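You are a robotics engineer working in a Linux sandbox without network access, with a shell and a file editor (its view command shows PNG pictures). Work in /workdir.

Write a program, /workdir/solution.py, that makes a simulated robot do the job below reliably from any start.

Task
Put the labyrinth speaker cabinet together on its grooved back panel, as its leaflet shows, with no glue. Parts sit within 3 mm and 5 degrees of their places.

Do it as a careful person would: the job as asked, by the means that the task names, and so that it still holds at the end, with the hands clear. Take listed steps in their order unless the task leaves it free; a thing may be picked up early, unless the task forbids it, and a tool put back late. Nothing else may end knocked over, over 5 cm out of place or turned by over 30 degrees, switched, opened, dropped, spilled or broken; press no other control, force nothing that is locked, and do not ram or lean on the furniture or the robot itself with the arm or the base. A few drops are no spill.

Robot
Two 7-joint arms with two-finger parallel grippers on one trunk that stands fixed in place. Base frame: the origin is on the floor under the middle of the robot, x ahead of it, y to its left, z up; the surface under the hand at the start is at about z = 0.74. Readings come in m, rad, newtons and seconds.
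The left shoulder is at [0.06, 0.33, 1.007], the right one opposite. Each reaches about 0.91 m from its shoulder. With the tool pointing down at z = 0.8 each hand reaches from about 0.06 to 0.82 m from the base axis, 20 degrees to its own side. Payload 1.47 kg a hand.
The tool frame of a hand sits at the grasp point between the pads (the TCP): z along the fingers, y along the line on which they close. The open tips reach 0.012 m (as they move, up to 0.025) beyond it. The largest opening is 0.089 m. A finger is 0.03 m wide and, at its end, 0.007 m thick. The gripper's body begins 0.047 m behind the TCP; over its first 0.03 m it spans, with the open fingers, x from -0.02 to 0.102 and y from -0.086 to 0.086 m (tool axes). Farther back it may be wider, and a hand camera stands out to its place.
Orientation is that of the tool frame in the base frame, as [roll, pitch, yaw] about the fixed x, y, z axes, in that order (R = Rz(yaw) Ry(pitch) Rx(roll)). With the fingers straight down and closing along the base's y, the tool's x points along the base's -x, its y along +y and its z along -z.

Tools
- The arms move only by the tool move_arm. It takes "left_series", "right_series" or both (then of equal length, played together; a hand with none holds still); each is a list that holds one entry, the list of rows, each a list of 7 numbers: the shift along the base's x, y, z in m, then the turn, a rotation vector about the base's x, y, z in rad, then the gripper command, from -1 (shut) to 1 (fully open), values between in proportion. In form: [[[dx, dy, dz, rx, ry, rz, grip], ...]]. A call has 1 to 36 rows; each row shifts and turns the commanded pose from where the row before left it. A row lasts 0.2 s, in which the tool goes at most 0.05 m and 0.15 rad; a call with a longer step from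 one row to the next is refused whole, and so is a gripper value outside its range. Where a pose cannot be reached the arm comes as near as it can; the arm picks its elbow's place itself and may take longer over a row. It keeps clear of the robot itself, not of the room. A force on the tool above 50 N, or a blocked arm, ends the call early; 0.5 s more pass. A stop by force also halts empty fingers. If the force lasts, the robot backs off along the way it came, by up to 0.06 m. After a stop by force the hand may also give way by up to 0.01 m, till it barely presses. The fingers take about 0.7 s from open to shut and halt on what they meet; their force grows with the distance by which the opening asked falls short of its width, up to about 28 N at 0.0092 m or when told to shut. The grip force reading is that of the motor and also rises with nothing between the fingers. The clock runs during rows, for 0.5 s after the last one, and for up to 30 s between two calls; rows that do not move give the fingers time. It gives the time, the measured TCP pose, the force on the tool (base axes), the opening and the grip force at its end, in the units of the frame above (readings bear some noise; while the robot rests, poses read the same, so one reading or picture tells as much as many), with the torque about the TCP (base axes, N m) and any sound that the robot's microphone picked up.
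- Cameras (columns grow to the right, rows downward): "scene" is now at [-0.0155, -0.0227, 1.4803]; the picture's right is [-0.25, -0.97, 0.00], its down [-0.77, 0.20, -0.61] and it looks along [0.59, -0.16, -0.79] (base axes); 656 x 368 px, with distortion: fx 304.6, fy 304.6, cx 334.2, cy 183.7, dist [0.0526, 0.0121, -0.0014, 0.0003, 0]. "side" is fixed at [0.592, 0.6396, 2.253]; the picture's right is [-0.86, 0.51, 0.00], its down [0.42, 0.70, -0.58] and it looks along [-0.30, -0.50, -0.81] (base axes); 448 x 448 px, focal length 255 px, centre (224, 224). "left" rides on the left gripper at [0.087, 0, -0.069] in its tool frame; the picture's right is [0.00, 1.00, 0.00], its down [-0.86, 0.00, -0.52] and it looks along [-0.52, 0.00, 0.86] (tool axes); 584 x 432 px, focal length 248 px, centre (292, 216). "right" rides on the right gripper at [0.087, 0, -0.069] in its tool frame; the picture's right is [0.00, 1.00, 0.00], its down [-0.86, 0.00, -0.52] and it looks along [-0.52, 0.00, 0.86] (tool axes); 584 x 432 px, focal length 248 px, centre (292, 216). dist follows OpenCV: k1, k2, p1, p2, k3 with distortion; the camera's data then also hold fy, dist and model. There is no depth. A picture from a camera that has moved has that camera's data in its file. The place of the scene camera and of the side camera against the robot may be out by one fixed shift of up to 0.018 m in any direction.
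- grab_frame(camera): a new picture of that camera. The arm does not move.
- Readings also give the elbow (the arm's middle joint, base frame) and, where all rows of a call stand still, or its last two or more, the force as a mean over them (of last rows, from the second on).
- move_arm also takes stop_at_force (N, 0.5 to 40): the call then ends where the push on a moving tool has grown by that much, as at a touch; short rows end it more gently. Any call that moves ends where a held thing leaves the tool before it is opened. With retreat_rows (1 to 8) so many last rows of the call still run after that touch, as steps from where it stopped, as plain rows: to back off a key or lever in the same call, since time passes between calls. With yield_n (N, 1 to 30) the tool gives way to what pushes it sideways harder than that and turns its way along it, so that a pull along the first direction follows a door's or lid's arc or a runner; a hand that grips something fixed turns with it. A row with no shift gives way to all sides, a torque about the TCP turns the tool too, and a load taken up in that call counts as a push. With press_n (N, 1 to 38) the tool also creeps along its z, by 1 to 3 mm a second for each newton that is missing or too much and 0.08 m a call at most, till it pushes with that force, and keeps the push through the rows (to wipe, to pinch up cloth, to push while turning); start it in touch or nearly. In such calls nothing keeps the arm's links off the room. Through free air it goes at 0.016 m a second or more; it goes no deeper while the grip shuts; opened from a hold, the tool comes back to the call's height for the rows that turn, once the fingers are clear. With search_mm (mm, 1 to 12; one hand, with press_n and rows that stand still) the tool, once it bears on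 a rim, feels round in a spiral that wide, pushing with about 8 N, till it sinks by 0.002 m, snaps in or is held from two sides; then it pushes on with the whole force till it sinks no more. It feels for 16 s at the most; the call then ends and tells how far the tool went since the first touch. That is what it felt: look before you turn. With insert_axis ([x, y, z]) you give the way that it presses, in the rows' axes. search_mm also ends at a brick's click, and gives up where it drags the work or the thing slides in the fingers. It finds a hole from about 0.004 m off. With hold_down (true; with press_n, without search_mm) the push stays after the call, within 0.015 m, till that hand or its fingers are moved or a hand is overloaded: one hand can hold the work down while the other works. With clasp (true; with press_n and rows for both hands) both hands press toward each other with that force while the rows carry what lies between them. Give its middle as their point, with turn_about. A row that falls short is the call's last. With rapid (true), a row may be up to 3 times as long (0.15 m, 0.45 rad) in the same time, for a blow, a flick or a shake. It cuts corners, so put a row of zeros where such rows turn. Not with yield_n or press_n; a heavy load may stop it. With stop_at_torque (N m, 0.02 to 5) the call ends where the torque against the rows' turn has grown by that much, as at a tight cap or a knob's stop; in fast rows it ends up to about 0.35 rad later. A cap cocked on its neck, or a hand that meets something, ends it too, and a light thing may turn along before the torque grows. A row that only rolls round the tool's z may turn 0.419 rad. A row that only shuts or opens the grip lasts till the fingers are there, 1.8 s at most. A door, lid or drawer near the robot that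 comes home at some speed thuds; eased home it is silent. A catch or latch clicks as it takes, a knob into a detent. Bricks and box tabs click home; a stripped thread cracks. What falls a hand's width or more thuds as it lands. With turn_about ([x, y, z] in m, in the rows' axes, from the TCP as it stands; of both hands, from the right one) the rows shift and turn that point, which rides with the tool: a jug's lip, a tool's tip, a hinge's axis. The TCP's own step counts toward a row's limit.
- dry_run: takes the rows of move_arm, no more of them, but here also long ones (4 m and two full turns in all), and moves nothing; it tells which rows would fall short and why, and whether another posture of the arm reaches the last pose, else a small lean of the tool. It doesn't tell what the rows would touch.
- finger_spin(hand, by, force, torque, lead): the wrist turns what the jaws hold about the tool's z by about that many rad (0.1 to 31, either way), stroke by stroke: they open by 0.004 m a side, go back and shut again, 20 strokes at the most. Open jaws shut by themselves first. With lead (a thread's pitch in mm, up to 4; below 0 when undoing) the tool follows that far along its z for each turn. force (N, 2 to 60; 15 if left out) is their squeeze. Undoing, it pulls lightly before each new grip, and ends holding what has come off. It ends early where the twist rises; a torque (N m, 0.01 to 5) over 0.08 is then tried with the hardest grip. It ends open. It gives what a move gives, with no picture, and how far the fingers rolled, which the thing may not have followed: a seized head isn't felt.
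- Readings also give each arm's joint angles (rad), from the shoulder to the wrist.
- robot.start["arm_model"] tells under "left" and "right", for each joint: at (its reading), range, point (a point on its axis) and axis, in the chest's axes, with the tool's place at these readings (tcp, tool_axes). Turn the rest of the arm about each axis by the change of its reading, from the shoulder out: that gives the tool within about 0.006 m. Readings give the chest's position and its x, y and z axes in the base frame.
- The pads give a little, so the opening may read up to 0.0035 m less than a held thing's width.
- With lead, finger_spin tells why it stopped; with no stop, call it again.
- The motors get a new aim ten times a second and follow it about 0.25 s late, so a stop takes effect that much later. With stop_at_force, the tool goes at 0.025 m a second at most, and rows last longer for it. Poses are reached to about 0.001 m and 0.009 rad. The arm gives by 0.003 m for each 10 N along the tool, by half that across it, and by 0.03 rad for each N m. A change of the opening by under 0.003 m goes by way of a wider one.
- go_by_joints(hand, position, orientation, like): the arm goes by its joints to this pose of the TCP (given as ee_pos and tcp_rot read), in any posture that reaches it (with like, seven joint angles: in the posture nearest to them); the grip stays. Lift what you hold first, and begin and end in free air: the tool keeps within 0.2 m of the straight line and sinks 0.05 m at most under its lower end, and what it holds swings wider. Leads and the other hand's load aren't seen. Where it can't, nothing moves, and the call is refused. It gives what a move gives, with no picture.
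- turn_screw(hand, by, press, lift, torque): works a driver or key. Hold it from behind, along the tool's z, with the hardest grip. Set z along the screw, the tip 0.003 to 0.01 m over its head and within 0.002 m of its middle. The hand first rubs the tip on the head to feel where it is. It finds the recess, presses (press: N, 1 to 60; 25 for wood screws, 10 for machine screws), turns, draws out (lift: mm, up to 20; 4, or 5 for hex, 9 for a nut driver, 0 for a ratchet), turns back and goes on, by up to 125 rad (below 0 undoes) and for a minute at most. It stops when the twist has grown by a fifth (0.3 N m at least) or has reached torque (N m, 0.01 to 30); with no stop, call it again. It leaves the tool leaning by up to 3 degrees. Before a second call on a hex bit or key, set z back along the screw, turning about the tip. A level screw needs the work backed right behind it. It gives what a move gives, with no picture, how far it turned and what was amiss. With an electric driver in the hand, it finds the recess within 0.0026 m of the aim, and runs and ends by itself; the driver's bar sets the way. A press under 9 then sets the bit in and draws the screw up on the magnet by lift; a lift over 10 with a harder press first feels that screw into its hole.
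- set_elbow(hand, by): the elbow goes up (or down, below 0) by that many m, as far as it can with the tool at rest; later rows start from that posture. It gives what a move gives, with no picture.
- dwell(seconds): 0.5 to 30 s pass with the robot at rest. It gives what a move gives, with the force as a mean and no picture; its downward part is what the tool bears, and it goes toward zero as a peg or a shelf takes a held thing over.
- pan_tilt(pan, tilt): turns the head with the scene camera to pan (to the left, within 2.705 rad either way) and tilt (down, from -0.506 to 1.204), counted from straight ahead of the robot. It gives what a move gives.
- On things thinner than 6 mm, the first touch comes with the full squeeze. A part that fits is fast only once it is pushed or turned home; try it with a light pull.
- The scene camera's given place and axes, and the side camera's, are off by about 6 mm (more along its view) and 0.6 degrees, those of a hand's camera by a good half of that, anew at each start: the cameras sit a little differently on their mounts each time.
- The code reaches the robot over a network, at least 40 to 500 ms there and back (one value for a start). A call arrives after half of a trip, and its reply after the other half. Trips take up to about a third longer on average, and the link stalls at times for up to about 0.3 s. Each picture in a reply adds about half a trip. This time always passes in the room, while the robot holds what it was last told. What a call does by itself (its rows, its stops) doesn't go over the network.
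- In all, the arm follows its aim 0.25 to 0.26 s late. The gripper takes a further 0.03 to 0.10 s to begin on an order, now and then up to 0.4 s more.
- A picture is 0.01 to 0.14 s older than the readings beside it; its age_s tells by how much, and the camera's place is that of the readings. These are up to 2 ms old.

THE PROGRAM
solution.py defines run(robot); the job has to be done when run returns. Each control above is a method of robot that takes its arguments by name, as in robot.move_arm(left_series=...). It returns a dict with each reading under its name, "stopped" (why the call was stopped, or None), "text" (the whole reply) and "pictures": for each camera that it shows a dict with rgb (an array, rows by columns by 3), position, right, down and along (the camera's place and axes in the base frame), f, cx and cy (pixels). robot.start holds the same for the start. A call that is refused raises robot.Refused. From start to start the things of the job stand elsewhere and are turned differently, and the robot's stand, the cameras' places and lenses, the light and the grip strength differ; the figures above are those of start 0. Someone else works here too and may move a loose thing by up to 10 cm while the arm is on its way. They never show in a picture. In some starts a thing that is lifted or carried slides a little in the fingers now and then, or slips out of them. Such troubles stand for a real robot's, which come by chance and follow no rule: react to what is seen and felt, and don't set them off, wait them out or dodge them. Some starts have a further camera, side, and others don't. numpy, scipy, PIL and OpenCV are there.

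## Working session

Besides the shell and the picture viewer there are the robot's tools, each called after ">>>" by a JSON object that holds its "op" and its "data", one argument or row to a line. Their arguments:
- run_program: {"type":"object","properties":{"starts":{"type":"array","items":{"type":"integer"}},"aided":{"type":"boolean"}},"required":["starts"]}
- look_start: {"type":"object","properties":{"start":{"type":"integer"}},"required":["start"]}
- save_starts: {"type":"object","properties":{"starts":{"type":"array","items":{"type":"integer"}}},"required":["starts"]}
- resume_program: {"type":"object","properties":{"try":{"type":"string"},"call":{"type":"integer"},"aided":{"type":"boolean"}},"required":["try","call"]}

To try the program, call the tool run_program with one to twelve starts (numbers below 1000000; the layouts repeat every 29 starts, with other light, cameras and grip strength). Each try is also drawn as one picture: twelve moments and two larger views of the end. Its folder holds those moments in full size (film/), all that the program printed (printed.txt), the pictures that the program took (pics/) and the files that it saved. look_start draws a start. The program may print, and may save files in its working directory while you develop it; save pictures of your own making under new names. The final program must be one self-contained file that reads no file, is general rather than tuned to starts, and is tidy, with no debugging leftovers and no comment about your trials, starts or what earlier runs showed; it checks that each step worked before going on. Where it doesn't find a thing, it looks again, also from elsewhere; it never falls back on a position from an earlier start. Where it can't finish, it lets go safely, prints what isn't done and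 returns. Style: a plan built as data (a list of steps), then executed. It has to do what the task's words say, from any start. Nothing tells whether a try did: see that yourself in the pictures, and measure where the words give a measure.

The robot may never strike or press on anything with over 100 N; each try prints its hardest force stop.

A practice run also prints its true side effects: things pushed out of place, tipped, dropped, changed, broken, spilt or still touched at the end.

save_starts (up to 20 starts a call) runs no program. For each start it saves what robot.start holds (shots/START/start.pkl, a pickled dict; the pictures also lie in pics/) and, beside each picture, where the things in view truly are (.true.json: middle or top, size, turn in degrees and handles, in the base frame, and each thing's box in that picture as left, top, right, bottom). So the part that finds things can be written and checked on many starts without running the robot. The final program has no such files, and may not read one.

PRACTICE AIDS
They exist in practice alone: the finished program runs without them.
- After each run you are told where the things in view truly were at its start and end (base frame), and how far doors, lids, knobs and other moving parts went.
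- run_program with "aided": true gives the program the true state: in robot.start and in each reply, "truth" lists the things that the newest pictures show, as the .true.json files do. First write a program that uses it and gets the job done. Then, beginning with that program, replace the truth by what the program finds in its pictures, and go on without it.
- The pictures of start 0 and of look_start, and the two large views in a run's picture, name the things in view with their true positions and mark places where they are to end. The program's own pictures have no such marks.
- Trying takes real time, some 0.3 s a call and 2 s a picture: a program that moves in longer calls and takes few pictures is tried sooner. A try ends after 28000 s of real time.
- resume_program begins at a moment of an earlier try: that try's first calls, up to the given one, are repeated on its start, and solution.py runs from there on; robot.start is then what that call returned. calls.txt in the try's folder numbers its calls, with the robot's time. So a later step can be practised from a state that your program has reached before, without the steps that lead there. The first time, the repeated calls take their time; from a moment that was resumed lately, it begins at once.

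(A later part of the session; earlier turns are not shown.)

```bash
cd /workdir && cat src/a_base.py src/b_shapes.py src/c_vision.py src/d_search.py
```

```text
"""Assembles the labyrinth speaker cabinet on its grooved back panel."""
from dataclasses import dataclass, replace
from functools import lru_cache
from itertools import combinations, product

import cv2
import numpy as np
from scipy.ndimage import gaussian_filter1d
from scipy.spatial.transform import Rotation

MM = 1e-3
DEG = np.pi / 180
TABLE = 0.74
OPEN_AIR_X = 0.77
UP = np.array([0.0, 0.0, 1.0])
DOWNWARD = np.diag([-1.0, 1.0, -1.0])


class Trouble(Exception):
    """Something did not go as intended; body is the thing that it concerns, if any."""

    def __init__(self, text, body=None):
        super().__init__(text if body is None else f'the {body.shape.name} {text}')
        self.body = body


class Astray(Trouble):
    """A thing is not where it was thought to be, and has to be looked for."""


class Blocked(Trouble):
    """The fingers cannot get at a part."""


# ---------------------------------------------------------------- geometry

def spin(vector):
    return Rotation.from_rotvec(vector).as_matrix()


def turn_of(matrix):
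    return Rotation.from_matrix(matrix[:3, :3]).as_rotvec()


def pose(place=(0, 0, 0), yaw=0.0, axes=None):
    T = np.eye(4)
    T[:3, :3] = spin(UP * yaw) if axes is None else axes
    T[:3, 3] = place
    return T


def twist(step):
    return pose(step[:3], axes=spin(step[3:]))


def inverse(T):
    return pose(-T[:3, :3].T @ T[:3, 3], axes=T[:3, :3].T)


def apply(T, points):
    """Moves points by one pose or by each of many."""
    shift = T[:3, 3] if T.ndim == 2 else T[..., None, :3, 3]
    return np.asarray(points, float) @ T[..., :3, :3].swapaxes(-1, -2) + shift


def shifted(T, shift):
    return pose(T[:3, 3] + shift, axes=T[:3, :3])


def raised(T, height):
    return shifted(T, UP * height)


def backed(T, distance):
    return shifted(T, -T[:3, 2] * distance)


def unit(vector):
    return vector / np.maximum(np.linalg.norm(vector, axis=-1, keepdims=True), 1e-12)


def wrap(angle, period=2 * np.pi):
    return (angle + period / 2) % period - period / 2


def gap(A, B):
    """The shift and the turn, in base axes, that lead from pose A to pose B."""
    return B[:3, 3] - A[:3, 3], turn_of(B[:3, :3] @ A[:3, :3].T)


def tool_axes(heading, lean=(0, 0, 0)):
    return spin(lean) @ spin(UP * heading) @ DOWNWARD


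def heading_of(T):
    """The turn about the vertical of one tool pose or many."""
    axes = T[..., :3, :3] @ DOWNWARD
    return np.arctan2(axes[..., 1, 0] - axes[..., 0, 1], axes[..., 0, 0] + axes[..., 1, 1])


def lean_of(T):
    axis = np.cross(-UP, T[:3, 2])
    return unit(axis) * np.arctan2(np.linalg.norm(axis), -T[2, 2])


def turned_about(point, turn):
    return pose(point) @ pose(axes=spin(turn)) @ pose(-np.asarray(point))


# ---------------------------------------------------------------- the kit's shapes

AXES = np.eye(3)
WOOD, BLUE = 1, -1


def grid(*ranges):
    return np.stack(np.meshgrid(*ranges, indexing='ij'), -1).reshape(-1, len(ranges))


def rectangle(x, y):
    return [(-x, -y), (x, -y), (x, y), (-x, y)]


def box_distance(points, T, half):
    """The distance of points from a box, below zero inside it."""
    beyond = np.abs(apply(inverse(T), points)) - half
    return np.linalg.norm(np.maximum(beyond, 0), axis=-1) + np.minimum(beyond.max(-1), 0)


def box_skin(half, spacing):
    """Points all over the surface of a box."""
    points = grid(*[np.linspace(-h, h, int(np.ceil(2 * h / spacing)) + 1) for h in half])
    return points[(np.abs(points) > half - 1e-6).any(1)]


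class Shape:
    """A box with sampled edges. A sample holds a point, a tangent, the normals of the two faces
    that meet there, their widths, and a flag that says that the first face is the brighter one."""

    def __init__(self, name, size_mm, tint=WOOD):
        self.name, self.tint = name, tint
        self.half = np.array(size_mm) * MM / 2
        self.corners = grid(*[(-1, 1)] * 3) * self.half
        self.core = grid(*[np.linspace(2 * MM - h, h - 2 * MM, 1 + int(h > 8 * MM) + int(h / 0.02))
                           if h > 8 * MM else [0] for h in self.half])
        self.skin = box_skin(self.half, 8 * MM)
        self.rows = np.zeros((0, 15))

    def add(self, *row):
        self.rows = np.vstack([self.rows, np.hstack(row)])

    def edge(self, a, b, first, second, first_width, second_width, bright=False):
        length = np.linalg.norm(b - a)
        count = int(max(length / (3 * MM), min(length / (1.2 * MM), 7), 1))
        margin = min(1.5 * MM, length / 2)
        for along in np.linspace(margin, length - margin, count):
            self.add(a + unit(b - a) * along, np.cross(first, second), first, second,
                     first_width, second_width, bright)

    def rim(self, points_mm, depth=1.0, bright=False, closed=True):
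        """Adds a line of edges of the top face, which lies to the left of it."""
        points = [np.array([x * MM, y * MM, self.half[2]]) for x, y in points_mm]
        for a, b in zip(points, points[1:] + points[:closed]):
            self.edge(a, b, UP, np.cross(unit(b - a), UP), 1.0, depth, bright)
        return self

    def hole(self, x, y, radius):
        for angle in np.linspace(0, 2 * np.pi, int(max(16, 2.5 * radius)), endpoint=False):
            out = spin(UP * angle)[:, 0]
            point = np.array([x * MM, y * MM, self.half[2]]) + out * radius * MM
            self.add(point, np.cross(out, UP), UP, -out, 1.0, 1.0, True)
        return self

    def box_edges(self, bevel=0.0):
        for i, j, k in ((2, 0, 1), (2, 1, 0), (0, 1, 2)):
            for si, sj in grid((1, -1), (1, -1)):
                middle = (AXES[i] * si + AXES[j] * sj) * (self.half - bevel * MM)
                reach = AXES[k] * self.half[k]
                self.edge(middle - reach, middle + reach, AXES[i] * si, AXES[j] * sj,
                          2 * self.half[j], 2 * self.half[i])
        return self

    def edges(self, eye):
        return self.rows

    def depth_below(self, T):
        """How far the shape reaches below its middle at this pose."""
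        return np.abs(T[..., 2, :3]) @ self.half

    def laid_flat(self, T):
        """The nearest axes with which the shape stands on a face."""
        k = np.abs(T[2, :3]).argmax()
        return Rotation.align_vectors([UP * np.sign(T[2, k])], [T[:3, k]])[0].as_matrix() @ T[:3, :3]


class Rod(Shape):
    """A round rod along z, whose outline depends on where it is seen from."""

    def edges(self, eye):
        radius, end = self.half[0], self.half[2]
        facing = np.arctan2(eye[1], eye[0])
        aside = np.arccos(min(radius / np.hypot(eye[0], eye[1]), 1.0))
        rest = np.r_[unit(eye), unit(eye), 1.0, 1.0, 0]
        rows = []
        for side in (1, -1):
            out = spin(UP * (facing + side * aside))[:, 0]
            for z in np.linspace(2 * MM - end, end - 2 * MM, 20):
                rows.append(np.r_[out * radius + UP * z, UP, rest])
            for angle in facing + np.pi * (side * eye[2] > end) + np.linspace(-0.9, 0.9, 9):
                out = spin(UP * angle)[:, 0]
                rows.append(np.r_[out * radius + UP * side * end, np.cross(UP, out), rest])
        return np.array(rows)

    def depth_below(self, T):
        upright = np.abs(T[..., 2, 2])
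        return upright * self.half[2] + np.sqrt(np.maximum(1 - upright ** 2, 0)) * self.half[0]


class Cushion(Shape):
    """A box with rounded edges, of which only the outline is sharp."""
    rounding = 2.5 * MM

    def edges(self, eye):
        points, tangents, first, second = np.split(self.rows[:, :12], 4, axis=1)
        inner = points - (first + second) * self.rounding
        sight = unit(eye - inner)
        out = unit(np.cross(tangents, sight))
        out *= np.sign((out * (first + second)).sum(1, keepdims=True))
        keep = (first * sight).sum(1) * (second * sight).sum(1) < 0
        keep &= (np.abs(inner) <= self.half - self.rounding + 1e-6).all(1)
        rest = np.tile([1.0, 1.0, 0], (len(points), 1))
        return np.hstack([inner + out * self.rounding, tangents, sight, sight, rest])[keep]


def make_panel():
    x, y, w, e = 102.8, 62.8, 4.7, 25.4
    land = [(-x, -y), (-38 - w, -y), (-38 - w, e), (-38 + w, e), (-38 + w, -y),
            (62 - w, -y), (62 - w, e), (62 + w, e), (62 + w, -y), (x, -y), (x, y),
            (12 + w, y), (12 + w, -e), (12 - w, -e), (12 - w, y), (-x, y)]
    shape = Shape('back panel', (240, 160, 15)).rim(rectangle(120, 80), 15 * MM, True)
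    return shape.rim(rectangle(115.2, 75.2)[::-1], bright=True).rim(land, bright=True)


def make_baffle():
    shape = Shape('baffle', (240, 160, 12)).rim(rectangle(120, 80), 12 * MM).hole(-72.3, 0, 26.5)
    for ends in (((71.3, -42), (71.3, 42)), ((77, 47.3), (93, 47.3)),
                 ((98.7, 42), (98.7, -42)), ((93, -47.3), (77, -47.3))):
        shape.rim(ends, bright=True, closed=False)
    for x, y in rectangle(85, 69):
        shape.hole(x, y, 3.3)
    shape.core = shape.core[(np.abs(shape.core[:, 0]) < 0.04) | (np.abs(shape.core[:, 0]) > 0.105)
                            | (np.abs(shape.core[:, 1]) > 0.055)]
    return shape


def composite(base, riders):
    """One shape for a base with things on it, made of the upward edges of them all."""
    shape = Shape(base.name, 2 * base.half / MM)
    pieces = [(base, np.eye(4))] + riders
    shape.core = np.vstack([apply(T, piece.core) for piece, T in pieces])
    for piece, T in pieces:
        directions = piece.rows[:, 3:12].reshape(-1, 3) @ T[:3, :3].T
        rows = np.hstack([apply(T, piece.rows[:, :3]), directions.reshape(-1, 9), piece.rows[:, 12:]])
        keep = np.maximum(rows[:, 8], rows[:, 11]) > 0.7
        for other, S in riders:
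            keep &= box_distance(rows[:, :3] + UP * 5 * MM, S, other.half) > 2 * MM
        shape.rows = np.vstack([shape.rows, rows[keep]])
    return shape


PANEL = make_panel()
BAFFLE = make_baffle()
DIVIDER = Shape('divider', (88, 9, 60)).box_edges(0.25)
SHORT_WALL = Shape('short wall', (125, 12, 60)).box_edges(0.2)
LONG_WALL = Shape('long wall', (230, 12, 60)).box_edges().hole(-85, 0, 3.2).hole(85, 0, 3.2)
DAMPER = Cushion('damper', (39, 46, 46), BLUE).box_edges()
DOWEL = Rod('dowel', (6, 6, 30)).box_edges()
BLOCK = Shape('dowel block', (150, 40, 20)).box_edges()
RACK = Shape('rack', (80, 280, 20)).box_edges()
REST = Shape('baffle rest', (120, 100, 28)).box_edges()
MOUTH = Shape('dowel hole', (44, 12, 60)).hole(0, 0, 3.2)
MOUTH.rim([(-22, -6), (22, -6)], 0.06, closed=False).rim([(22, 6), (-22, 6)], 0.06, closed=False)
CABINET = Shape('cabinet', (230, 150, 160))
CLEARING = Shape('clearing', (110, 110, 200))

BOARDS = (DIVIDER, SHORT_WALL, LONG_WALL)
GROOVE_DEPTH, BOARD_HEIGHT = 6 * MM, 31.5 * MM
IN_RACK = [(board, pose((0, 0.04 * (slot - 3), 0.028)))
           for slot, board in enumerate([DIVIDER] * 3 + [SHORT_WALL] * 2 + [LONG_WALL] * 2)]
IN_BLOCK = [(DOWEL, pose((0.036 * (hole - 1.5), 0, 0.014))) for hole in range(4)]
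UNDER_BAFFLE = pose((-0.005, 0, -0.02))


# How far a thing may be from where it is thought to be: three shifts and three turns.
ON_TABLE = (0.01, 0.01, 1e-6, 1e-6, 1e-6, 0.1)
IN_HAND = np.array([0.002, 0.0002, 0.0001, 0.003, 0.04, 0.003])
SEATED = np.array([0.0004, 0.0004, 0.0001, 0.004, 0.004, 0.004])
ON_RIM = (0.002, 0.002, 0.0003, 0.004, 0.004, 0.006)
MOUTH_PLAY = (0.001, 0.002, 1e-6, 1e-6, 1e-6, 0.003)
FREE = (0.004, 0.004, 0.004, 0.06, 0.06, 0.06)
MOUNT_PLAY = (0.004, 0.004, 0.006, 0.007, 0.007, 0.007)


@dataclass(eq=False)
class Body:
    """A thing at the pose T, which is relative to its carrier: a hand, another body or nothing.
    Sightings are the views in which a fallen part was found."""
    shape: Shape
    T: np.ndarray
    carrier: object = None
    play: tuple = ON_TABLE
    sightings: tuple = ()

    def where(self, tools=None):
        return self.T if self.carrier is None else self.carrier.where(tools) @ self.T

    def in_hand(self):
        return self.carrier.in_hand() if isinstance(self.carrier, Body) else self.carrier is not None

    def distance_from(self, other):
        return box_distance(apply(self.where(), self.shape.skin), other.where(), other.shape.half).min()

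    def pass_to(self, carrier):
        T = self.where()
        self.carrier, self.T = carrier, T if carrier is None else inverse(carrier.where()) @ T


# ---------------------------------------------------------------- cameras and edge fitting

CAMERA_MOUNT = pose((0.0867, 0, -0.0693), axes=spin((0, -31.12 * DEG, 0)) @ spin(UP * np.pi / 2))
# A finger from its tip back: half its width, its thickness, and from where to where behind the tip (mm).
FINGER = ((15, 7, 0, 10), (15, 12.5, 10, 40), (14, 19, 40, 51), (10, 24, 51, 57), (10, 49, 57, 90))


def finger_reach(opening):
    """How far the fingertips stand beyond the tool point."""
    return 0.0242 - (opening / 2 - 0.005) ** 2 / 0.125


def gripper_boxes(opening):
    """The gripper as (pose, half size) boxes in the tool frame."""
    half, tip = opening / 2 / MM, finger_reach(opening) / MM
    spans = [((-23, 23), (-52, 52), (-75, -47)), ((-48, 33), (-52, 52), (-170, -75)),
             ((60, 102), (-18, 18), (-100, -72))]
    for side in (1, -1):
        for width, thickness, front, back in FINGER:
            spans.append(((-width, width), (side * half, side * (half + thickness)), (tip - back, tip - front)))
    return [(pose(np.mean(s, axis=1) * MM), np.ptp(s, axis=1) * MM / 2) for s in spans]


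def first_hit(eye, rays, T, half):
    """The multiple of each ray at which it enters a box, or infinity."""
    start = apply(inverse(T), eye)
    step = rays @ T[:3, :3]
    step[np.abs(step) < 1e-9] = 1e-9
    a, b = (-half - start) / step, (half - start) / step
    enter, leave = np.minimum(a, b).max(-1), np.maximum(a, b).min(-1)
    return np.where((enter < leave) & (leave > 0), enter, np.inf)


class View:
    """A picture of a hand's camera, with the state of both hands when it was taken."""

    def __init__(self, arm, picture, arms):
        self.arm = arm
        self.image = np.asarray(picture['rgb'], np.float32)
        self.shade = np.log(cv2.GaussianBlur(self.image, (0, 0), 0.7) + 6)
        self.warmth = self.shade[..., 0] - self.shade[..., 2]
        self.focal = picture['f']
        self.centre = np.array([picture['cx'], picture['cy']]) - 0.5
        self.tools = {a.name: a.T.copy() for a in arms}
        given = np.stack([picture['right'], picture['down'], picture['along']], 1)
        self.tools[arm.name][:3, :3] = spin(turn_of(given)) @ CAMERA_MOUNT[:3, :3].T
        self.hands = [(self.tools[a.name] @ T, half + 1.5 * MM)
                      for a in arms for T, half in gripper_boxes(a.opening)
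                      if a is not arm or T[0, 3] < 0.05]

    @property
    def camera(self):
        return self.tools[self.arm.name] @ self.arm.mount

    def project(self, points):
        q = apply(inverse(self.camera), points)
        return q[..., :2] / np.maximum(q[..., 2:], 1e-3) * self.focal + self.centre

    def in_frame(self, pixels, margin=4):
< truncated lines 387-478 >
...  total += len(points)
            if not len(points):
                continue
            offsets, found = view.find_edges(pixels, normals, bright, reach)
            points, normals = points[found] if piece is body else apply(piece.T, points[found]), normals[found]
            relative = inverse(view.camera) @ body.where(view.tools)
            q = apply(relative, points)
            pull = np.c_[normals, -(normals * q[:, :2]).sum(1) / q[:, 2]] * view.focal / q[:, 2:]
            local = pull @ relative[:3, :3]
            slope = np.zeros((len(points), size))
            slope[:, :6] = np.c_[local, np.cross(points, local)]
            if view.arm in calibrate:
                first = 6 + 6 * calibrate.index(view.arm)
                slope[:, first:first + 6] = -np.c_[pull, np.cross(q, pull)]
            slopes.append(slope)
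            misses.append(offsets[found])
        if sum(map(len, misses)) < 6:
            return Fit(total)
        slope, miss = np.vstack(slopes), np.concatenate(misses)
        moved = [inverse(start) @ body.T] + [inverse(CAMERA_MOUNT) @ arm.mount for arm in calibrate]
        moved = np.concatenate([np.r_[T[:3, 3], turn_of(T)] for T in moved])
        step = np.zeros(size)
        for scale in np.geomspace(reach / 2, max(reach / 6, 0.3), 6):
            weight = 1 / (1 + ((miss - slope @ step) / scale) ** 2)
            normal = slope.T @ (slope * weight[:, None]) + prior
            step = np.linalg.solve(normal, slope.T @ (miss * weight) - prior @ moved)
        body.T = body.T @ twist(step[:6])
        for i, arm in enumerate(calibrate):
            arm.mount = arm.mount @ twist(step[6 + 6 * i:12 + 6 * i])
    miss = np.abs(miss - slope @ step)
    return Fit(total, np.sum(miss < 0.8) / total, np.sum(np.exp(-2 * miss ** 2)) / total)


# ---------------------------------------------------------------- searching for things

DIRECTIONS = 12
LEVEL, ANY_WAY = (1, 1, 0, 0, 0, 1), (1, 1, 1, 1, 1, 1)
BENCH = np.array([[0.24, -0.60], [0.96, 0.52]])


class Sight:
    """What a view shows that the known bodies do not account for."""

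    def __init__(self, view, known):
        self.view, self.camera = view, view.camera
        height, width = view.warmth.shape
        pixels = grid(np.arange(height), np.arange(width))[:, ::-1].reshape(height, width, 2)
        self.rays = np.dstack([(pixels - view.centre) / view.focal, np.ones((height, width))]) @ self.camera[:3, :3].T
        self.hidden = ~view.in_frame(pixels) | np.isfinite(self.render(view.hands))
        warmth = view.warmth - view.arm.cast
        self.glare = view.image[..., 0] > 246
        self.tint = WOOD * ((warmth > 0.18) | self.glare) + BLUE * (warmth < -0.3)
        wood, blue = [self.render([(b.where(view.tools), b.shape.half + 1.5 * MM)
                                   for b in known if b.shape.tint == tint]) for tint in (WOOD, BLUE)]
        self.depth = np.where(self.hidden, 0, np.minimum(wood, blue))
        self.covered = np.isfinite(blue) | (np.isfinite(wood) & (self.tint != BLUE))
        shade = view.shade.mean(2)
        self.glow = np.dstack([np.maximum(warmth, -0.1) + 0.3 * shade, shade]).astype(np.float32)
        self.distance = self.edge_distances(known)

    def render(self, boxes):
        depth = np.full(self.rays.shape[:2], np.inf)
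        for T, half in boxes:
            corners = self.view.project(apply(T, grid(*[(-1, 1)] * 3) * half))
            (x0, y0), (x1, y1) = np.clip([corners.min(0), corners.max(0) + 2], 0, depth.shape[::-1]).astype(int)
            window = np.s_[y0:y1, x0:x1]
            depth[window] = np.minimum(depth[window], first_hit(self.camera[:3, 3], self.rays[window], T, half))
        return depth

    def edge_distances(self, known):
        """For each direction, every pixel's distance to the nearest unexplained edge of that direction."""
        layers = np.dstack([self.view.shade.mean(2), 1.5 * self.view.warmth])
        slopes = [cv2.Sobel(layers, cv2.CV_32F, *order) * 500 for order in ((1, 0), (0, 1))]
        stronger = np.argmax(slopes[0] ** 2 + slopes[1] ** 2, axis=2)[..., None]
        dx, dy = [np.take_along_axis(s, stronger, 2)[..., 0] for s in slopes]
        edges = cv2.Canny(dx.astype(np.int16), dy.astype(np.int16), 100, 200, L2gradient=True) > 0
        explained = np.zeros(edges.shape, np.uint8)
        for body in known:
            _, pixels, normals, _ = self.view.visible_edges(body, known)
            along = normals[:, ::-1] * (2.5, -2.5)
            strokes = np.round(np.stack([pixels - along, pixels + along], 1)).astype(np.int32)
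            cv2.polylines(explained, strokes, False, 1, 3)
        edges &= (explained == 0) & ~self.hidden
        angle = np.arctan2(dx, -dy)
        off = [np.abs(wrap(angle - np.pi * k / DIRECTIONS, np.pi)) > 16 * DEG for k in range(DIRECTIONS)]
        return np.array([cv2.distanceTransform((o | ~edges).astype(np.uint8), cv2.DIST_L2, 3) for o in off])

    def locate(self, points):
        """Pixel indices of points in the camera's frame, and whether the points would show."""
        pixels = points[..., :2] / np.maximum(points[..., 2:], 1e-3) * self.view.focal + self.view.centre
        column, row = np.moveaxis(np.clip(pixels + 0.5, 0, np.array(self.depth.shape[::-1]) - 1).astype(int), -1, 0)
        return row, column, (points[..., 2] > 0.02) & (points[..., 2] < self.depth[row, column] + 4 * MM)

    def colour_votes(self, shape, poses):
        """For each pose, the shares of the body that show its colour anew, its colour at all, and another one."""
        relative = inverse(self.camera) @ poses
        row, column, shows = self.locate(shape.core @ relative[:, :3, :3].swapaxes(1, 2) + relative[:, None, :3, 3])
        right = self.tint[row, column] == shape.tint
        return np.array([shows & right & ~self.covered[row, column], shows & right, shows & ~right]).mean(2)

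    def edge_votes(self, shape, poses, blur):
        """For each pose, by how much the edges that are found outweigh those that are missing."""
        rows = shape.rows[np.linspace(0, len(shape.rows) - 1, 120).astype(int)]
        relative = inverse(self.camera) @ poses
        turn, shift = relative[:, :3, :3].swapaxes(1, 2), relative[:, None, :3, 3]
        points, tangents = rows[:, :3] @ turn + shift, rows[:, 3:6] @ turn
        facing = np.minimum(((rows[:, 6:9] @ turn) * points).sum(2), ((rows[:, 9:12] @ turn) * points).sum(2)) < 0
        row, column, shows = self.locate(points)
        heading = tangents[..., :2] * points[..., 2:] - points[..., :2] * tangents[..., 2:]
        direction = np.round(np.arctan2(heading[..., 1], heading[..., 0]) / np.pi * DIRECTIONS).astype(int)
        spread = 0.7 + blur * self.view.focal / np.abs(points[..., 2])
        miss = self.distance[direction % DIRECTIONS, row, column] / spread
        return ((np.exp(-0.5 * miss ** 2) - 0.3) * (shows & facing)).mean(1)

    def ridge_votes(self, poses):
        """For each pose of a dowel, how well each half and each end of it stands out as an even, warm bar."""
        relative = inverse(self.camera) @ poses
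        middle, along = relative[:, None, :3, 3], relative[:, None, :3, 2]
        across = unit(np.cross(middle, along))
        beyond = np.cross(across, unit(middle)) * 3 * MM * (1 + np.abs((along * unit(middle)).sum(2, keepdims=True)))
        length, width = np.hsplit(grid((-15, -12, -6, 0, 6, 12, 15), (-5, -1.8, 0, 1.8, 5)), 2)
        points = middle + (length * along + width * across) * MM + np.fix(length / 15) * beyond
        shows = self.locate(points)[2].reshape(-1, 7, 5)
        pixels = points[..., :2] / points[..., 2:] * self.view.focal + self.view.centre
        glow, shade = np.moveaxis(self.view.sample(pixels, self.glow).reshape(-1, 7, 5, 2), 3, 0)
        bar, around = glow[:, 1:6, 1:4].mean(2), np.where(shows, glow, -np.inf)
        dark = np.maximum(shade[:, 1:6, ::4].max(2) - shade[:, 1:6, 1:4].max(2) - 0.15, 0)
        bar = bar - 0.5 * dark - 0.6 * np.abs(bar - np.median(bar, 1, keepdims=True))
        sides = np.tanh(10 * (bar - around[:, 1:6, ::4].max(2))) * (shows[:, 1:6, 2] & shows[:, 1:6, ::4].any(2))
        ends = np.tanh(10 * (bar[:, ::4] - around[:, ::6, 1:4].max(2))) * (shows[:, 1::4, 2] & shows[:, ::6, 2])
        return np.c_[sides[:, :3].mean(1), sides[:, 2:].mean(1), ends]


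def rate(shape, poses, sights, blur):
    if shape is DOWEL:
        votes = sum(sight.ridge_votes(poses) for sight in sights) / min(len(sights), 3)
        return np.maximum(votes + 0.25, 0).prod(1) ** 0.25 - 0.25 + 0.05 * votes.mean(1)
    total = np.zeros(len(poses))
    for sight in sights:
        new, _, wrong = sight.colour_votes(shape, poses)
        total += sight.edge_votes(shape, poses, blur) + 0.2 * new - 0.5 * wrong
    return total


def in_batches(function, poses):
    return np.concatenate([function(poses[i:i + 4000]) for i in range(0, len(poses), 4000)] or [[]])


def tinted(shape, points, sights):
    """Tells for each point whether it shows, and always in the shape's colour."""
    seen, refuted = np.zeros((2, *points.shape[:-1]), bool)
    for sight in sights:
        row, column, shows = sight.locate(apply(inverse(sight.camera), points))
        right = cv2.dilate((sight.tint == shape.tint).astype(np.uint8), np.ones((9, 9)))[row, column] > 0
        seen |= shows & right
        refuted |= shows & ~right
    return seen & ~refuted


def scatter(shape, T, sights, step, area, sweep):
    """The poses on a grid, level with T and turned from it about the vertical, at which the colours fit the shape."""
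    places = grid(np.arange(*area[:, 0], step), np.arange(*area[:, 1], step), [T[2, 3]])
    places, radius = places[tinted(shape, places, sights)], np.linalg.norm(shape.half[:2])
    yaws = np.linspace(-sweep, sweep, 2 * int(sweep * radius / step + 6), endpoint=False)
    poses = np.tile(np.eye(4), (len(places), len(yaws), 1, 1))
    poses[..., :3, :3] = spin(np.outer(yaws, UP)) @ T[:3, :3]
    poses[..., :3, 3] = places[:, None]
    return coloured(shape, poses.reshape(-1, 4, 4), sights)


def coloured(shape, poses, sights):
    def fits(batch):
        _, right, wrong = sum(sight.colour_votes(shape, batch) for sight in sights)
        return (right > 0.3) & (wrong < 0.3 * right)

    return poses[in_batches(fits, poses) > 0]


class Terrain:
    """The heights of the table and of what is known to stand on it."""
    cell = 2.5 * MM

    def __init__(self, bodies):
        self.size = (np.ptp(BENCH, axis=0) / self.cell).astype(int)
        eye = np.r_[BENCH.mean(0), 1e3]
        rays = grid(*map(np.arange, self.size), [0]) * self.cell + np.r_[BENCH[0], TABLE] - eye
        hits = np.min([np.ones(len(rays))] + [first_hit(eye, rays, b.where(), b.shape.half)
                                              for b in bodies if not b.in_hand()], axis=0)
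        self.heights = (eye[2] + hits * rays[:, 2]).reshape(self.size)

    def height_at(self, places):
        index = np.clip((places - BENCH[0]) / self.cell + 0.5, 0, self.size - 1).astype(int)
        return self.heights[index[..., 0], index[..., 1]]

    def bedded(self, shape, T):
        """The nearest pose in which the shape lies flat on the table or on something else."""
        lowered = self.lowered(shape, shape.laid_flat(T), T[None, :2, 3])[0]
        heights = np.r_[TABLE, self.height_at(T[:2, 3])] + shape.depth_below(lowered)
        lowered[2, 3] = min(*heights, lowered[2, 3], key=lambda z: abs(z - T[2, 3]))
        return lowered

    def lowered(self, shape, axes, places):
        """The poses at which a shape that is turned so comes to touch, when lowered at the places."""
        points = shape.skin @ axes.T
        points = points[(np.abs(shape.skin) > shape.half - 1e-6) @ np.ones(3) > 1 - (len(points) < 400)]
        points[:, :2] -= unit(points[:, :2]) * 0.15 * shape.half.min()
        poses = np.tile(pose(axes=axes), (len(places), 1, 1))
        poses[:, :3, 3] = np.c_[places, (self.height_at(places[:, None] + points[:, :2]) - points[:, 2]).max(1)]
        return poses


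def strew(shape, terrain, sights, places, step, leaning):
    """The poses in which a fallen part might lie, flat on a face or leaning, and where its colour shows."""
    if leaning:
        attitudes = Rotation.random(500, 0).as_matrix()
    else:
        yaws = np.linspace(0, np.pi, int(np.pi * shape.half.max() / step + 6), endpoint=False)
        faces = AXES[1:2] if shape is DOWEL else AXES
        attitudes = [spin(UP * yaw) @ spin(-face * np.pi / 2) for yaw in yaws for face in faces]
        attitudes += [np.eye(3)] * (shape is DOWEL)
    columns = np.c_[places, np.full(len(places), TABLE)][:, None] + np.arange(0.003, 0.1, 0.006)[:, None] * UP
    places, found = places[tinted(shape, columns, sights).any(1)], []
    for axes in attitudes:
        poses = terrain.lowered(shape, axes, places)
        low = poses[:, 2, 3] - terrain.height_at(places) < 0.075
        propped = poses[:, 2, 3] > TABLE + shape.depth_below(axes) + 3 * MM
        found.append(coloured(shape, poses[low & (propped | (not leaning))], sights))
    return np.concatenate(found)


def toppled(shape, T):
    """The poses that a part may pass through as it tips over from T, about either of its long lower edges."""
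    down = -np.sign(T[2, 2])
    return np.array([T @ turned_about(shape.half * (0, side, down), AXES[0] * angle * DEG)
                     for side, angle in grid((1, -1), (0, *range(-90, 91, 12)))])


def distinct(shape, poses, scores, count, apart, by_place=False):
    """The best poses that lie apart from each other, by their corners or by their place alone."""
    order, chosen = np.argsort(-scores)[:5000], []
    corners = apply(poses[order], shape.corners * (not by_place))
    while len(order) and len(chosen) < count:
        chosen.append(order[0])
        away = np.linalg.norm(corners - corners[0], axis=2).max(1) > apart
        order, corners = order[away], corners[away]
    return poses[chosen], scores[chosen]


def climb(shape, poses, sights, step, freedom=LEVEL, count=40):
    """Improves the best poses by ever smaller random changes, and returns them with their scores."""
    random = np.random.default_rng(0)
    scores = in_batches(lambda batch: rate(shape, batch, sights, step * 0.7), poses)
    poses, scores = distinct(shape, poses, scores, count, 2 * step)
    for size in np.geomspace(step * 0.6, 0.7 * MM, 7) if len(poses) else ():
        change = random.normal(size=(len(poses), 30, 6)) * size * freedom
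        change[:, 0] = 0
        trials = np.repeat(poses[:, None], 30, axis=1)
        turn = spin(change[..., 3:].reshape(-1, 3) / shape.half.max()).reshape(-1, 30, 3, 3)
        trials[..., :3, :3] = turn @ trials[..., :3, :3]
        trials[..., :3, 3] += change[..., :3]
        rated = rate(shape, trials.reshape(-1, 4, 4), sights, max(size, MM)).reshape(-1, 30)
        poses, scores = trials[np.arange(len(poses)), rated.argmax(1)], rated.max(1)
    return distinct(shape, poses, scores, count, 4 * MM)
```

```bash
cd /workdir && sed -n 55,160p src/c_vision.py
```

```text
        return self.tools[self.arm.name] @ self.arm.mount

    def project(self, points):
        q = apply(inverse(self.camera), points)
        return q[..., :2] / np.maximum(q[..., 2:], 1e-3) * self.focal + self.centre

    def in_frame(self, pixels, margin=4):
        return ((pixels[..., 0] > margin) & (pixels[..., 0] < self.image.shape[1] - 1 - margin)
                & (pixels[..., 1] > margin) & (pixels[..., 1] < self.image.shape[0] - 55))

    def sample(self, pixels, image=None):
        pixels = pixels.astype(np.float32)
        return cv2.remap(self.image if image is None else image, pixels[..., 0], pixels[..., 1],
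                         cv2.INTER_CUBIC, borderMode=cv2.BORDER_REPLICATE)

    def hides(self, points, body, others):
        """Tells for each point of the body whether a hand or another body lies before it."""
        eye = self.camera[:3, 3]
        boxes = self.hands + [(b.where(self.tools), b.shape.half + 0.5 * MM) for b in others if b is not body]
        nearest = np.min([first_hit(eye, points - eye, T, half) for T, half in boxes], axis=0)
        return nearest < 1 - 1.5 * MM / np.linalg.norm(points - eye, axis=1)

    def visible_edges(self, body, others):
        """The body's edge samples that show: body points, pixels, normals and brightness flags."""
        T = body.where(self.tools)
        eye = self.camera[:3, 3]
        rows = body.shape.edges(apply(inverse(T), eye))
        points, first, second = apply(T, rows[:, :3]), rows[:, 6:9] @ T[:3, :3].T, rows[:, 9:12] @ T[:3, :3].T
        pixels = self.project(points)
        along = unit(self.project(points + rows[:, 3:6] @ T[:3, :3].T * 1e-4) - pixels)
        normals = np.stack([along[:, 1], -along[:, 0]], 1)
        sight = eye - points
        scale = self.focal / (sight ** 2).sum(1)
        widths = [(face * sight).sum(1) * scale * rows[:, column]
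                  for face, column in ((first, 12), (second, 13))]
        sliver = ((widths[0] > 0.6) & (widths[0] < 2.5)) | ((widths[1] > 0.6) & (widths[1] < 2.5))
        keep = (np.maximum(*widths) > 2.5) & ~sliver & self.in_frame(pixels)
        keep &= (widths[0] > 0) | (rows[:, 14] == 0)
        keep[keep] = ~self.hides(points[keep], body, others)
        return rows[keep, :3], pixels[keep], normals[keep], rows[keep, 14] > 0

    def hole_darkness(self, wall, T, others):
        """Above zero as far as a long wall's holes show where the pose T has them, below as far as they do not."""
        total = 0.0
        for x in (-85, 85):
            points = apply(T, grid((x, x - 8, x + 8), [0], [30]) * MM)
            pixels, facing = self.project(points), unit(self.camera[:3, 3] - points[0]) @ T[:3, 2]
            if facing > 0.2 and self.in_frame(pixels).all() and not self.hides(points, wall, others).any():
                hole, *beside = self.sample(pixels[None], self.shade)[0].mean(1)
                total += facing * (min(min(beside) - hole, 0.5) - 0.15)
        return total

    def edge_profiles(self, pixels, normals, bright, reach):
        """Edge strength across each edge sample, at the returned offsets in pixels."""
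        step = 0.25 if reach < 3 else 0.5
        offsets = np.arange(-reach - 2, reach + 2.01, step)
        line = pixels[:, None] + normals[:, None] * offsets[None, :, None]
        along = np.stack([-normals[:, 1], normals[:, 0]], 1)[:, None]
        colours = sum(self.sample(line + along * k) for k in (-1, 0, 1)) / 3
        slope = gaussian_filter1d(colours, 0.65 / step, axis=1, order=1) / step
        strength = np.sqrt((slope ** 2).mean(2))
        strength[bright[:, None] & (slope[..., :2].mean(2) < 0)] = 0
        level = colours.mean(2).mean(1, keepdims=True)
        return offsets, strength / (1.5 + 0.02 * level)

    def find_edges(self, pixels, normals, bright, reach):
        """For each edge sample, the offset of the best edge within reach, and whether there is one."""
        offsets, strength = self.edge_profiles(pixels, normals, bright, reach)
        left, middle, right = strength[:, :-2], strength[:, 1:-1], strength[:, 2:]
        peak = (middle >= left) & (middle > right) & (middle > 1) & (np.abs(offsets[1:-1]) <= reach)
        merit = peak * np.sqrt(middle) * np.exp(-0.5 * (offsets[1:-1] / reach) ** 2)
        pick = np.arange(len(merit)), merit.argmax(1)
        a, b, c = left[pick], middle[pick], right[pick]
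        fine = 0.5 * (a - c) / np.minimum(a - 2 * b + c, -1e-6) * (offsets[1] - offsets[0])
        return offsets[1:-1][pick[1]] + fine, merit[pick] > 0


@dataclass
class Fit:
    """Of count edge samples, the share that lies on an edge, and the same weighed by how well."""
    count: int
    support: float = 0.0
    merit: float = 0.0


def fit(body, views, others, play=ON_TABLE, reaches=(6, 4, 3, 2, 1.5, 1.5), calibrate=()):
    """Moves the body with all that it carries till its edges lie on those in the pictures. Its
    play is given in its carrier's axes. The cameras of the arms in calibrate are adjusted too."""
    start = body.T.copy()
    pieces = [body] + [other for other in others if other.carrier is body]
    size = 6 + 6 * len(calibrate)
    prior = np.diag(np.concatenate([play] + [MOUNT_PLAY] * len(calibrate)) ** -2.0)
    axes = np.kron(np.eye(2), start[:3, :3])
    prior[:6, :6] = axes.T @ prior[:6, :6] @ axes
    for reach in reaches:
        slopes, misses, total = [], [], 0
        for view, piece in [(v, p) for v in views for p in pieces]:
            points, pixels, normals, bright = view.visible_edges(piece, others)
            total += len(points)
            if not len(points):
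                continue
            offsets, found = view.find_edges(pixels, normals, bright, reach)
            points, normals = points[found] if piece is body else apply(piece.T, points[found]), normals[found]
            relative = inverse(view.camera) @ body.where(view.tools)
            q = apply(relative, points)
            pull = np.c_[normals, -(normals * q[:, :2]).sum(1) / q[:, 2]] * view.focal / q[:, 2:]
```

```bash
cd /workdir && cat src/e_arm.py; sed -n 1,190p src/f_plan.py
```

```text
# ---------------------------------------------------------------- arms

WIDEST = 0.089
WRIST_OFFSET, FOREARM_RADIUS = 0.076, 0.05
FELL_SHORT = 'fell short'
PRESS_DOWN = dict(insert_axis=[0, 0, -1])


class Arm:
    """One arm. T is the measured pose of its tool and aim the pose that it was last sent to."""

    def __init__(self, robot, name, report):
        self.robot, self.name, self.report = robot, name, report
        self.side = 1 if name == 'left' else -1
        self.shoulder = np.array([0.06, 0.33 * self.side, 1.007])
        self.parking = pose((0.5, 0.6 * self.side, 1.03), axes=tool_axes(150 * DEG * self.side))
        self.mount = CAMERA_MOUNT.copy()
        self.cast = 0.0
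        self.read(robot.start)
        self.aim = self.T.copy()
        self.grip = WIDEST
        self.load = self.grasp = None

    def read(self, reply):
        def get(key):
            return np.array(reply[f'{self.name}_{key}'], float)

        self.T = pose(get('ee_pos'), axes=Rotation.from_euler('xyz', get('tcp_rot')).as_matrix())
        self.force = get('mean force' if f'{self.name}_mean force' in reply else 'contact_force')
        self.torque = get('torque')
        self.opening = float(get('gripper_width'))
        self.joints = get('joint angles')

    def where(self, tools=None):
        return self.T if tools is None else tools[self.name]

    def wrist_offset(self, T):
        return T[..., :3, 3] - 0.247 * T[..., :3, 2] - self.shoulder

    def bearing(self, T):
        offset = self.wrist_offset(T)
        return np.arctan2(offset[..., 1], offset[..., 0])

    def wrist_angle(self, T):
        """Roughly the last joint's angle at this pose."""
        return wrap(self.side * (heading_of(T) - self.bearing(T)) - np.pi + 0.1)

    def forearm(self, T):
        """For each of many tool poses, the middles of balls that cover the end of the forearm."""
        offset, z = self.wrist_offset(T), T[:, :3, 2]
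        axis = unit(np.cross(offset, z))
        joint = offset - WRIST_OFFSET * np.cross(z, axis)
        return self.shoulder + np.stack([joint * along + axis * aside for along, aside in
                                         ((1, -0.03), (1, 0.06), (0.93, 0.055), (0.84, 0.02))], axis=1)

    def spare_reach(self, T):
        """How far the arm is from being stretched at this pose."""
        offset = self.wrist_offset(T)
        along = (offset * T[..., :3, 2]).sum(-1)
        across = np.sqrt(np.maximum((offset ** 2).sum(-1) - along ** 2, 0))
        return 0.649 - np.hypot(along, across - WRIST_OFFSET)

    def strain(self, T):
        """How awkward these tool poses are for the arm; infinite where it cannot take them."""
        spare, wrist = self.spare_reach(T), np.abs(self.wrist_angle(T))
        lean = np.arccos(np.clip(-T[..., 2, 2], -1, 1))
        cost = 40 * np.maximum(0.06 - spare, 0) + 3 * np.maximum(wrist - 2.1, 0) + 2 * lean ** 2
        near = self.wrist_offset(T)[..., 0] < 0.19
        return np.where((spare < 0.006) | (wrist > 2.65) | (lean > 66 * DEG) | near, np.inf, cost)

    def within_reach(self, T, spare=0.005):
        inward = -unit(self.wrist_offset(T) * (1, 1, 0))
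        for _ in range(150):
            if self.spare_reach(T) >= spare:
                break
            T = shifted(T, inward * 2 * MM)
        return T

    def rows(self, poses):
        grip = float(np.clip(2 * self.grip / WIDEST - 1, -1, 1))
        rows = [[float(v) for v in np.concatenate(gap(a, b))] + [grip] for a, b in zip([self.aim] + poses, poses)]
        return {f'{self.name}_series': [rows]}

    def can_follow(self, poses):
        poses = poses[::-1][::len(poses) // 36 + 1][::-1]
        return 'fall short' not in self.robot.dry_run(**self.rows(poses))['text']

    def send(self, poses, still=2, **options):
        """Leads the tool through the poses, a row each. Returns why it stopped, or None."""
        path = [self.aim]
        for T in poses:
            shift, turn = gap(path[-1], T)
            count = int(max(np.linalg.norm(shift) / 0.049, np.linalg.norm(turn) / 0.149)) + 1
            path += [pose(T[:3, 3] - shift * left, axes=spin(-turn * left) @ T[:3, :3])
                     for left in np.arange(count)[::-1] / count]
        path = path[1:] + path[-1:] * still
        for first in range(0, len(path), 36):
            batch = path[first:first + 36]
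            stop = self.take(self.robot.move_arm(**self.rows(batch), **options), batch[-1], 'press_n' in options)
            if stop:
                return stop
        return None

    def take(self, reply, goal, pressed=False):
        """Takes in the reply to a move. Returns why the tool stopped short of its goal, or None."""
        self.report(reply)
        shift, turn = gap(self.T, goal)
        astray = not pressed and (np.linalg.norm(shift) > 8 * MM or np.linalg.norm(turn) > 0.05)
        stop = reply['stopped'] or (FELL_SHORT if astray else None)
        there = np.linalg.norm(shift) < 1.5 * MM and np.linalg.norm(turn) < 0.015
        self.aim = goal if there and not stop and not pressed else self.T.copy()
        if self.load and ('left the tool' in str(stop) or self.opening < max(self.grasp.width - 5 * MM, 1.5 * MM)):
            raise Astray('has left the fingers', self.let_go())
        return stop

    def let_go(self):
        part, self.load = self.load, None
        part.pass_to(None)
        return part

    def line(self, start, goal, speed=0.04, laps=0):
        heading, lean = heading_of(start), lean_of(start)
        turn, bend = wrap(heading_of(goal) - heading) + 2 * np.pi * laps, lean_of(goal) - lean
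        shift = goal[:3, 3] - start[:3, 3]
        steps = max(np.linalg.norm(shift) / speed, (abs(turn) + np.linalg.norm(bend)) / min(0.14, 6 * speed))
        count = int(np.ceil(steps - 1e-3))
        return [pose(start[:3, 3] + shift * s, axes=tool_axes(heading + turn * s, lean + bend * s))
                for s in np.arange(1, count + 1) / max(count, 1)]

    def swing(self, start, goal):
        """The path to a pose, turning the way round that the wrist allows."""
        now = self.joints[6] + wrap(self.wrist_angle(start) - self.joints[6])
        turn = wrap(heading_of(goal) - heading_of(start)) - self.bearing(goal) + self.bearing(start)
        laps = np.round((self.wrist_angle(goal) - now - self.side * turn) / (2 * np.pi))
        return self.line(start, goal, laps=self.side * laps)

    def move(self, goal, speed=0.02, **options):
        return self.send(self.line(self.aim, goal, speed), **options)

    def feel(self, goal, force):
        """Goes slowly towards a pose, and tells whether something stopped it on the way."""
        return self.move(goal, 0.004, still=1, stop_at_force=force) is not None

    def settle(self, goal, tolerance=0.6 * MM, lever=0.05, tries=4):
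        """Goes to a pose and corrects it by the readings. Tells whether something stopped the tool."""
        if self.move(goal, 0.008, still=1, stop_at_force=6):
            return True
        for _ in range(tries):
            shift, turn = gap(self.T, goal)
            if max(np.linalg.norm(shift), lever * np.linalg.norm(turn)) < tolerance:
                break
            self.aim = pose(goal[:3, 3] - 0.8 * shift, axes=spin(-0.8 * turn) @ goal[:3, :3])
            self.send([goal], still=1)
        return False

    def at_ease(self):
        """Whether the elbow is up and a little out, so that all joints have room."""
        return -0.5 < self.joints[2] < 1.0

    def fly(self, goal):
        """Goes by the joints, through free air, into an easy posture at the pose or else on the way there."""
        ahead = pose((0.55, 0.25 * self.side, 1.0), axes=DOWNWARD)
        ahead[:3, :3] = tool_axes(heading_of(goal) + self.bearing(ahead) - self.bearing(goal))
        for T in (goal, ahead, self.parking):
            posture = [-self.side * self.bearing(T) - 0.3, 0.6, 0.4, 1.7, -0.2, 1.2, self.wrist_angle(T)]
            try:
                return self.take(self.robot.go_by_joints(
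                    hand=self.name, position=T[:3, 3].tolist(), like=[float(angle) for angle in posture],
                    orientation=Rotation.from_matrix(T[:3, :3]).as_euler('xyz').tolist()), T)
            except self.robot.Refused:
                continue
        return None

    def set_grip(self, opening):
        self.grip = opening
        return self.send([], still=3)


# ---------------------------------------------------------------- choosing grasps

@dataclass(frozen=True, eq=False)
class Grasp:
    """The tool's pose T on a part. Only a fitting grasp serves to put the part in its place, and only
    a square one to take it over. A part that is gripped across a corner may stay wider by the slack."""
    T: np.ndarray
    width: float
    opening: float
    cost: float
    fitting: bool
    square: bool
    slack: float = 0.0

    def hand(self, opening):
        """Points on the hand while it closes from this opening."""
        points, shut = gripper_points(opening), gripper_points(self.width)
        return np.vstack([points, shut[shut[:, 2] > points[:, 2].max()]])


def pinches(shape, closing, approach, anchors, depth, pitches, spare, cost=0.0, fitting=False, width=None):
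    """Grasps whose fingers enter at the anchors (mm) and reach so deep, pitched about the pads."""
    width = width or 2 * shape.half[closing]
    found = []
    for anchor in np.array(anchors) * MM:
        pads = anchor + np.array(approach) * depth * MM / 2
        for pitch, flip in grid(pitches, (1, -1)):
            z, y = spin(AXES[closing] * pitch * DEG) @ approach, AXES[closing] * flip
            T = pose(pads + z * (depth * MM / 2 - finger_reach(width)), axes=np.stack([np.cross(y, z), y, z], 1))
            body = gripper_points(width)[gripper_points(width)[:, 2] < -0.04]
            if box_distance(apply(T, body), np.eye(4), shape.half).min() > 5 * MM:
                off_centre = np.linalg.norm(np.cross(anchor, approach))
                found.append(Grasp(T, width, width + spare * MM, cost + abs(pitch) / 60 + 15 * off_centre,
                                   fitting, pitch == 0))
    return found


@lru_cache(None)
def gripper_points(opening):
    """Points on the gripper and the wrist, in the tool frame."""
    clouds = []
    for T, half in gripper_boxes(opening) + [(pose((0, 0, -0.24)), np.array([0.055, 0.055, 0.07]))]:
        spacing = 8 * MM if T[2, 3] > -0.03 else 16 * MM if T[2, 3] > -0.1 else 32 * MM
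        clouds.append(apply(T, box_skin(half, spacing)))
    return np.vstack(clouds)


def board_grasps(shape):
    x, y, z = shape.half / MM
    along = [s for s in (0, 12, -12, 26, -26, 45, -45) if abs(s) < x - 12]
    grasps = pinches(shape, 1, -UP, [(s, 0, z) for s in along], 25, (0, 15, -15, 30, -30), 18, fitting=True)
    grasps += pinches(shape, 1, -AXES[0], [(x, 0, 0)], 25, (0, 30, -30), 18, cost=1.5)
    flat = [(s, y, 0) for s in (0, 28, -28)]
    for depth, pitches, cost in ((2 * y - 1.5, (0,), 1), (2 * y - 4, (0,), 2), (2 * y - 6.5, (20, -20), 3)):
        grasps += pinches(shape, 2, -AXES[1], flat, depth, pitches, 16, cost)
    if shape is LONG_WALL:
        grasps += pinches(shape, 1, UP, [(s, 0, -z) for s in along[::2]], 25, (0, 30, -30), 18, cost=1)
    return grasps


def damper_grasps():
    pitches = (0, 15, -15, 30, -30, 45, -45, 60, -60)
    grasps = (pinches(DAMPER, 1, -UP, [(0, 0, 23)], 30, pitches, 16, fitting=True)
              + pinches(DAMPER, 1, -AXES[0], [(19.5, 0, 0)], 28, pitches[:7], 16)
              + pinches(DAMPER, 0, -UP, [(0, 0, 23)], 30, pitches, 18))
    slanting = [grasp for grasp in grasps if 25 * DEG < np.linalg.norm(lean_of(grasp.T)) < 50 * DEG]
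    askew = [replace(grasp, T=pose(yaw=skew * DEG) @ grasp.T, opening=grasp.opening + 5 * MM, cost=grasp.cost + 1,
                     fitting=False, square=False, slack=9 * MM) for grasp, skew in product(slanting, (14, -14))]
    return grasps + askew


def dowel_grasps():
    grasps = pinches(DOWEL, 1, -UP, [(0, 0, 15)], 12, (0, 12, -12, 24, -24), 16, fitting=True)
    grasps += pinches(DOWEL, 1, -AXES[0], [(3, 0, 19)], 5, (0,), 12)
    grasps += pinches(DOWEL, 2, -AXES[0], [(3, 0, 0), (3, 7, 0), (3, 13.5, 0)], 5, (0,), 8, cost=3)
    across = pinches(DOWEL, 1, -AXES[0], [(3, 0, 0), (3, 0, 10)], 5, (0,), 8, cost=3)
    for grasp, skew in [(grasp, skew * DEG) for grasp in across[:2] for skew in (15, -15, 30, -30, 50, -50, 70, -70)]:
        length, width = np.abs(spin(UP * skew)[:2, :2]) @ (0.03, 0.006)
        T, slack = grasp.T @ pose(yaw=skew) @ pose((0.0165 - length / 2, 0, 0)), width - grasp.width
        grasps.append(replace(grasp, T=T, opening=grasp.opening + slack, cost=5 + abs(skew), square=False, slack=slack))
    return grasps + across


def baffle_grasps():
    return [grasp for depth, cost in ((22, 0), (15, 0.5), (10.5, 1))
            for grasp in pinches(BAFFLE, 0, -UP, [(109.35, 0, 6)], depth, (0,), 13, cost, True, 21.3 * MM)]


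def turns(*vectors):
    return [pose(axes=spin(np.array(v) * DEG)) for v in vectors]


@dataclass
class Handling:
    """How a kind of part may be held, the turns that leave it alike, and how it may be set down.
    Only the first so many of those turns serve to put it in its place."""
    grasps: list
    symmetries: list
    stances: list
    fitting_turns: int = 8


FLIPS = turns((0, 0, 0), (0, 0, 180), (180, 0, 0), (0, 180, 0))
HANDLING = {
    DIVIDER: Handling(board_grasps(DIVIDER), FLIPS, FLIPS[:1]),
    SHORT_WALL: Handling(board_grasps(SHORT_WALL), FLIPS, FLIPS[:1]),
    LONG_WALL: Handling(board_grasps(LONG_WALL), FLIPS[:2], FLIPS[:1]),
    DAMPER: Handling(damper_grasps(), [a @ b for a in FLIPS for b in turns((0, 0, 0), (90, 0, 0))],
                     turns((0, 0, 0), (0, 90, 0))),
    DOWEL: Handling(dowel_grasps(), [a @ b for a in turns(*[(0, 0, k) for k in range(0, 180, 30)]) for b in FLIPS],
                    turns((0, 90, 0)), 4),
    BAFFLE: Handling(baffle_grasps(), FLIPS[:1], turns((0, 0, 0), (0, 0, 180))),
}


class Clutter:
    """A map of how deep each point of the table lies within things that are not part of the kit."""
    origin, cell, size = np.array([0.3, -0.7]), 0.005, (170, 260)

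    def __init__(self, sights):
        cells = grid(*map(np.arange, self.size), [0]) * self.cell + np.r_[self.origin, TABLE]
        free, seen = np.zeros((2, len(cells)), bool)
        for sight in sights:
            row, column, shows = sight.locate(apply(inverse(sight.camera), cells))
            warmth = cv2.GaussianBlur(sight.view.warmth, (0, 0), 1)[row, column] - sight.view.arm.cast
            usable = ~sight.hidden[row, column]
            free |= usable & (warmth < 0.06) & ~sight.glare[row, column]
            seen |= usable & shows & ~sight.covered[row, column]
        taken = (~free & (seen | (cells[:, 0] > 0.85))).reshape(self.size).astype(np.uint8)
        taken = cv2.morphologyEx(taken, cv2.MORPH_OPEN, np.ones((5, 5)))
        taken = cv2.morphologyEx(taken, cv2.MORPH_CLOSE, np.ones((7, 7)))
        inside, outside = [cv2.distanceTransform(mask, cv2.DIST_L2, 3) for mask in (taken, 1 - taken)]
        self.depth = (inside - outside) * self.cell

    def depth_at(self, points):
        index = np.clip((points[..., :2] - self.origin) / self.cell + 0.5, 0, np.array(self.size) - 1).astype(int)
        return self.depth[index[..., 0], index[..., 1]]

    def cost(self, points):
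        """Reaching over clutter costs a little, and much where it is low enough to touch it.
        What stands at the back of the table is tall, and may lean back."""
        depth, height = self.depth_at(points), points[..., 2] - TABLE
        over = np.where(height < 0.26, depth + 0.01, 0).max(-1)
        tall = np.minimum(self.depth_at(points - AXES[0] * 0.3 * height[..., None]), depth)
        into = np.where((points[..., 0] > OPEN_AIR_X) & (height < 0.26), tall, depth - 0.5 * height).max(-1)
        return 25 * np.maximum(over, 0) + 400 * np.maximum(into + 0.003, 0)


def clearance(points, bodies, radius=0.0):
    """For each cloud of points or balls, its distance from the table and the bodies, up to 3 cm."""
    far = radius + 0.03
    nearest = np.minimum(points[..., 2].min(-1) - TABLE, far)
    for body in bodies:
        T, half = body.where(), body.shape.half
        near = (np.abs(points - T[:3, 3]) < np.abs(T[:3, :3]) @ half + far).all(-1)
        distance = np.full(near.shape, np.inf)
        distance[near] = box_distance(points[near], T, half)
        nearest = np.minimum(nearest, distance.min(-1))
    return nearest - radius


SET_DOWN_COST, HANDOVER_COST = 7.0, 12.0


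class Planner:
    """Finds the cheapest way for the hands to get a part to one of its entries. An entry is a list
    of poses of the part that one hand must be able to pass through, with a fitting grasp if so asked."""

    def __init__(self, bench, part, entries, fitting=True):
        self.bench, self.part = bench, part
        self.handling = HANDLING[part.shape]
        self.symmetries = np.array(self.handling.symmetries)
        self.obstacles = [body for body in bench.bodies if part not in (body, body.carrier)]
        self.grasps = list(self.handling.grasps)
        if isinstance(part.carrier, Arm):
            self.grasps.append(replace(part.carrier.grasp, T=inverse(part.T), square=False))
        self.own = np.array([grasp.cost for grasp in self.grasps])
        self.direct = {arm: self.entry_costs(arm, entries, fitting) for arm in bench.arms}
        self.value = {arm: self.direct[arm].min((1, 2)) for arm in bench.arms}
        self.stands = self.meetings = None

    def hand_costs(self, arm, tools, hand, usable=True):
        """The costs of bringing the points of a hand to the tool poses."""
        cost = np.where(usable, arm.strain(tools), np.inf)
        usable = np.isfinite(cost)
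        if usable.any():
            points = apply(tools[usable], hand)
            room = np.minimum(clearance(points, self.obstacles),
```

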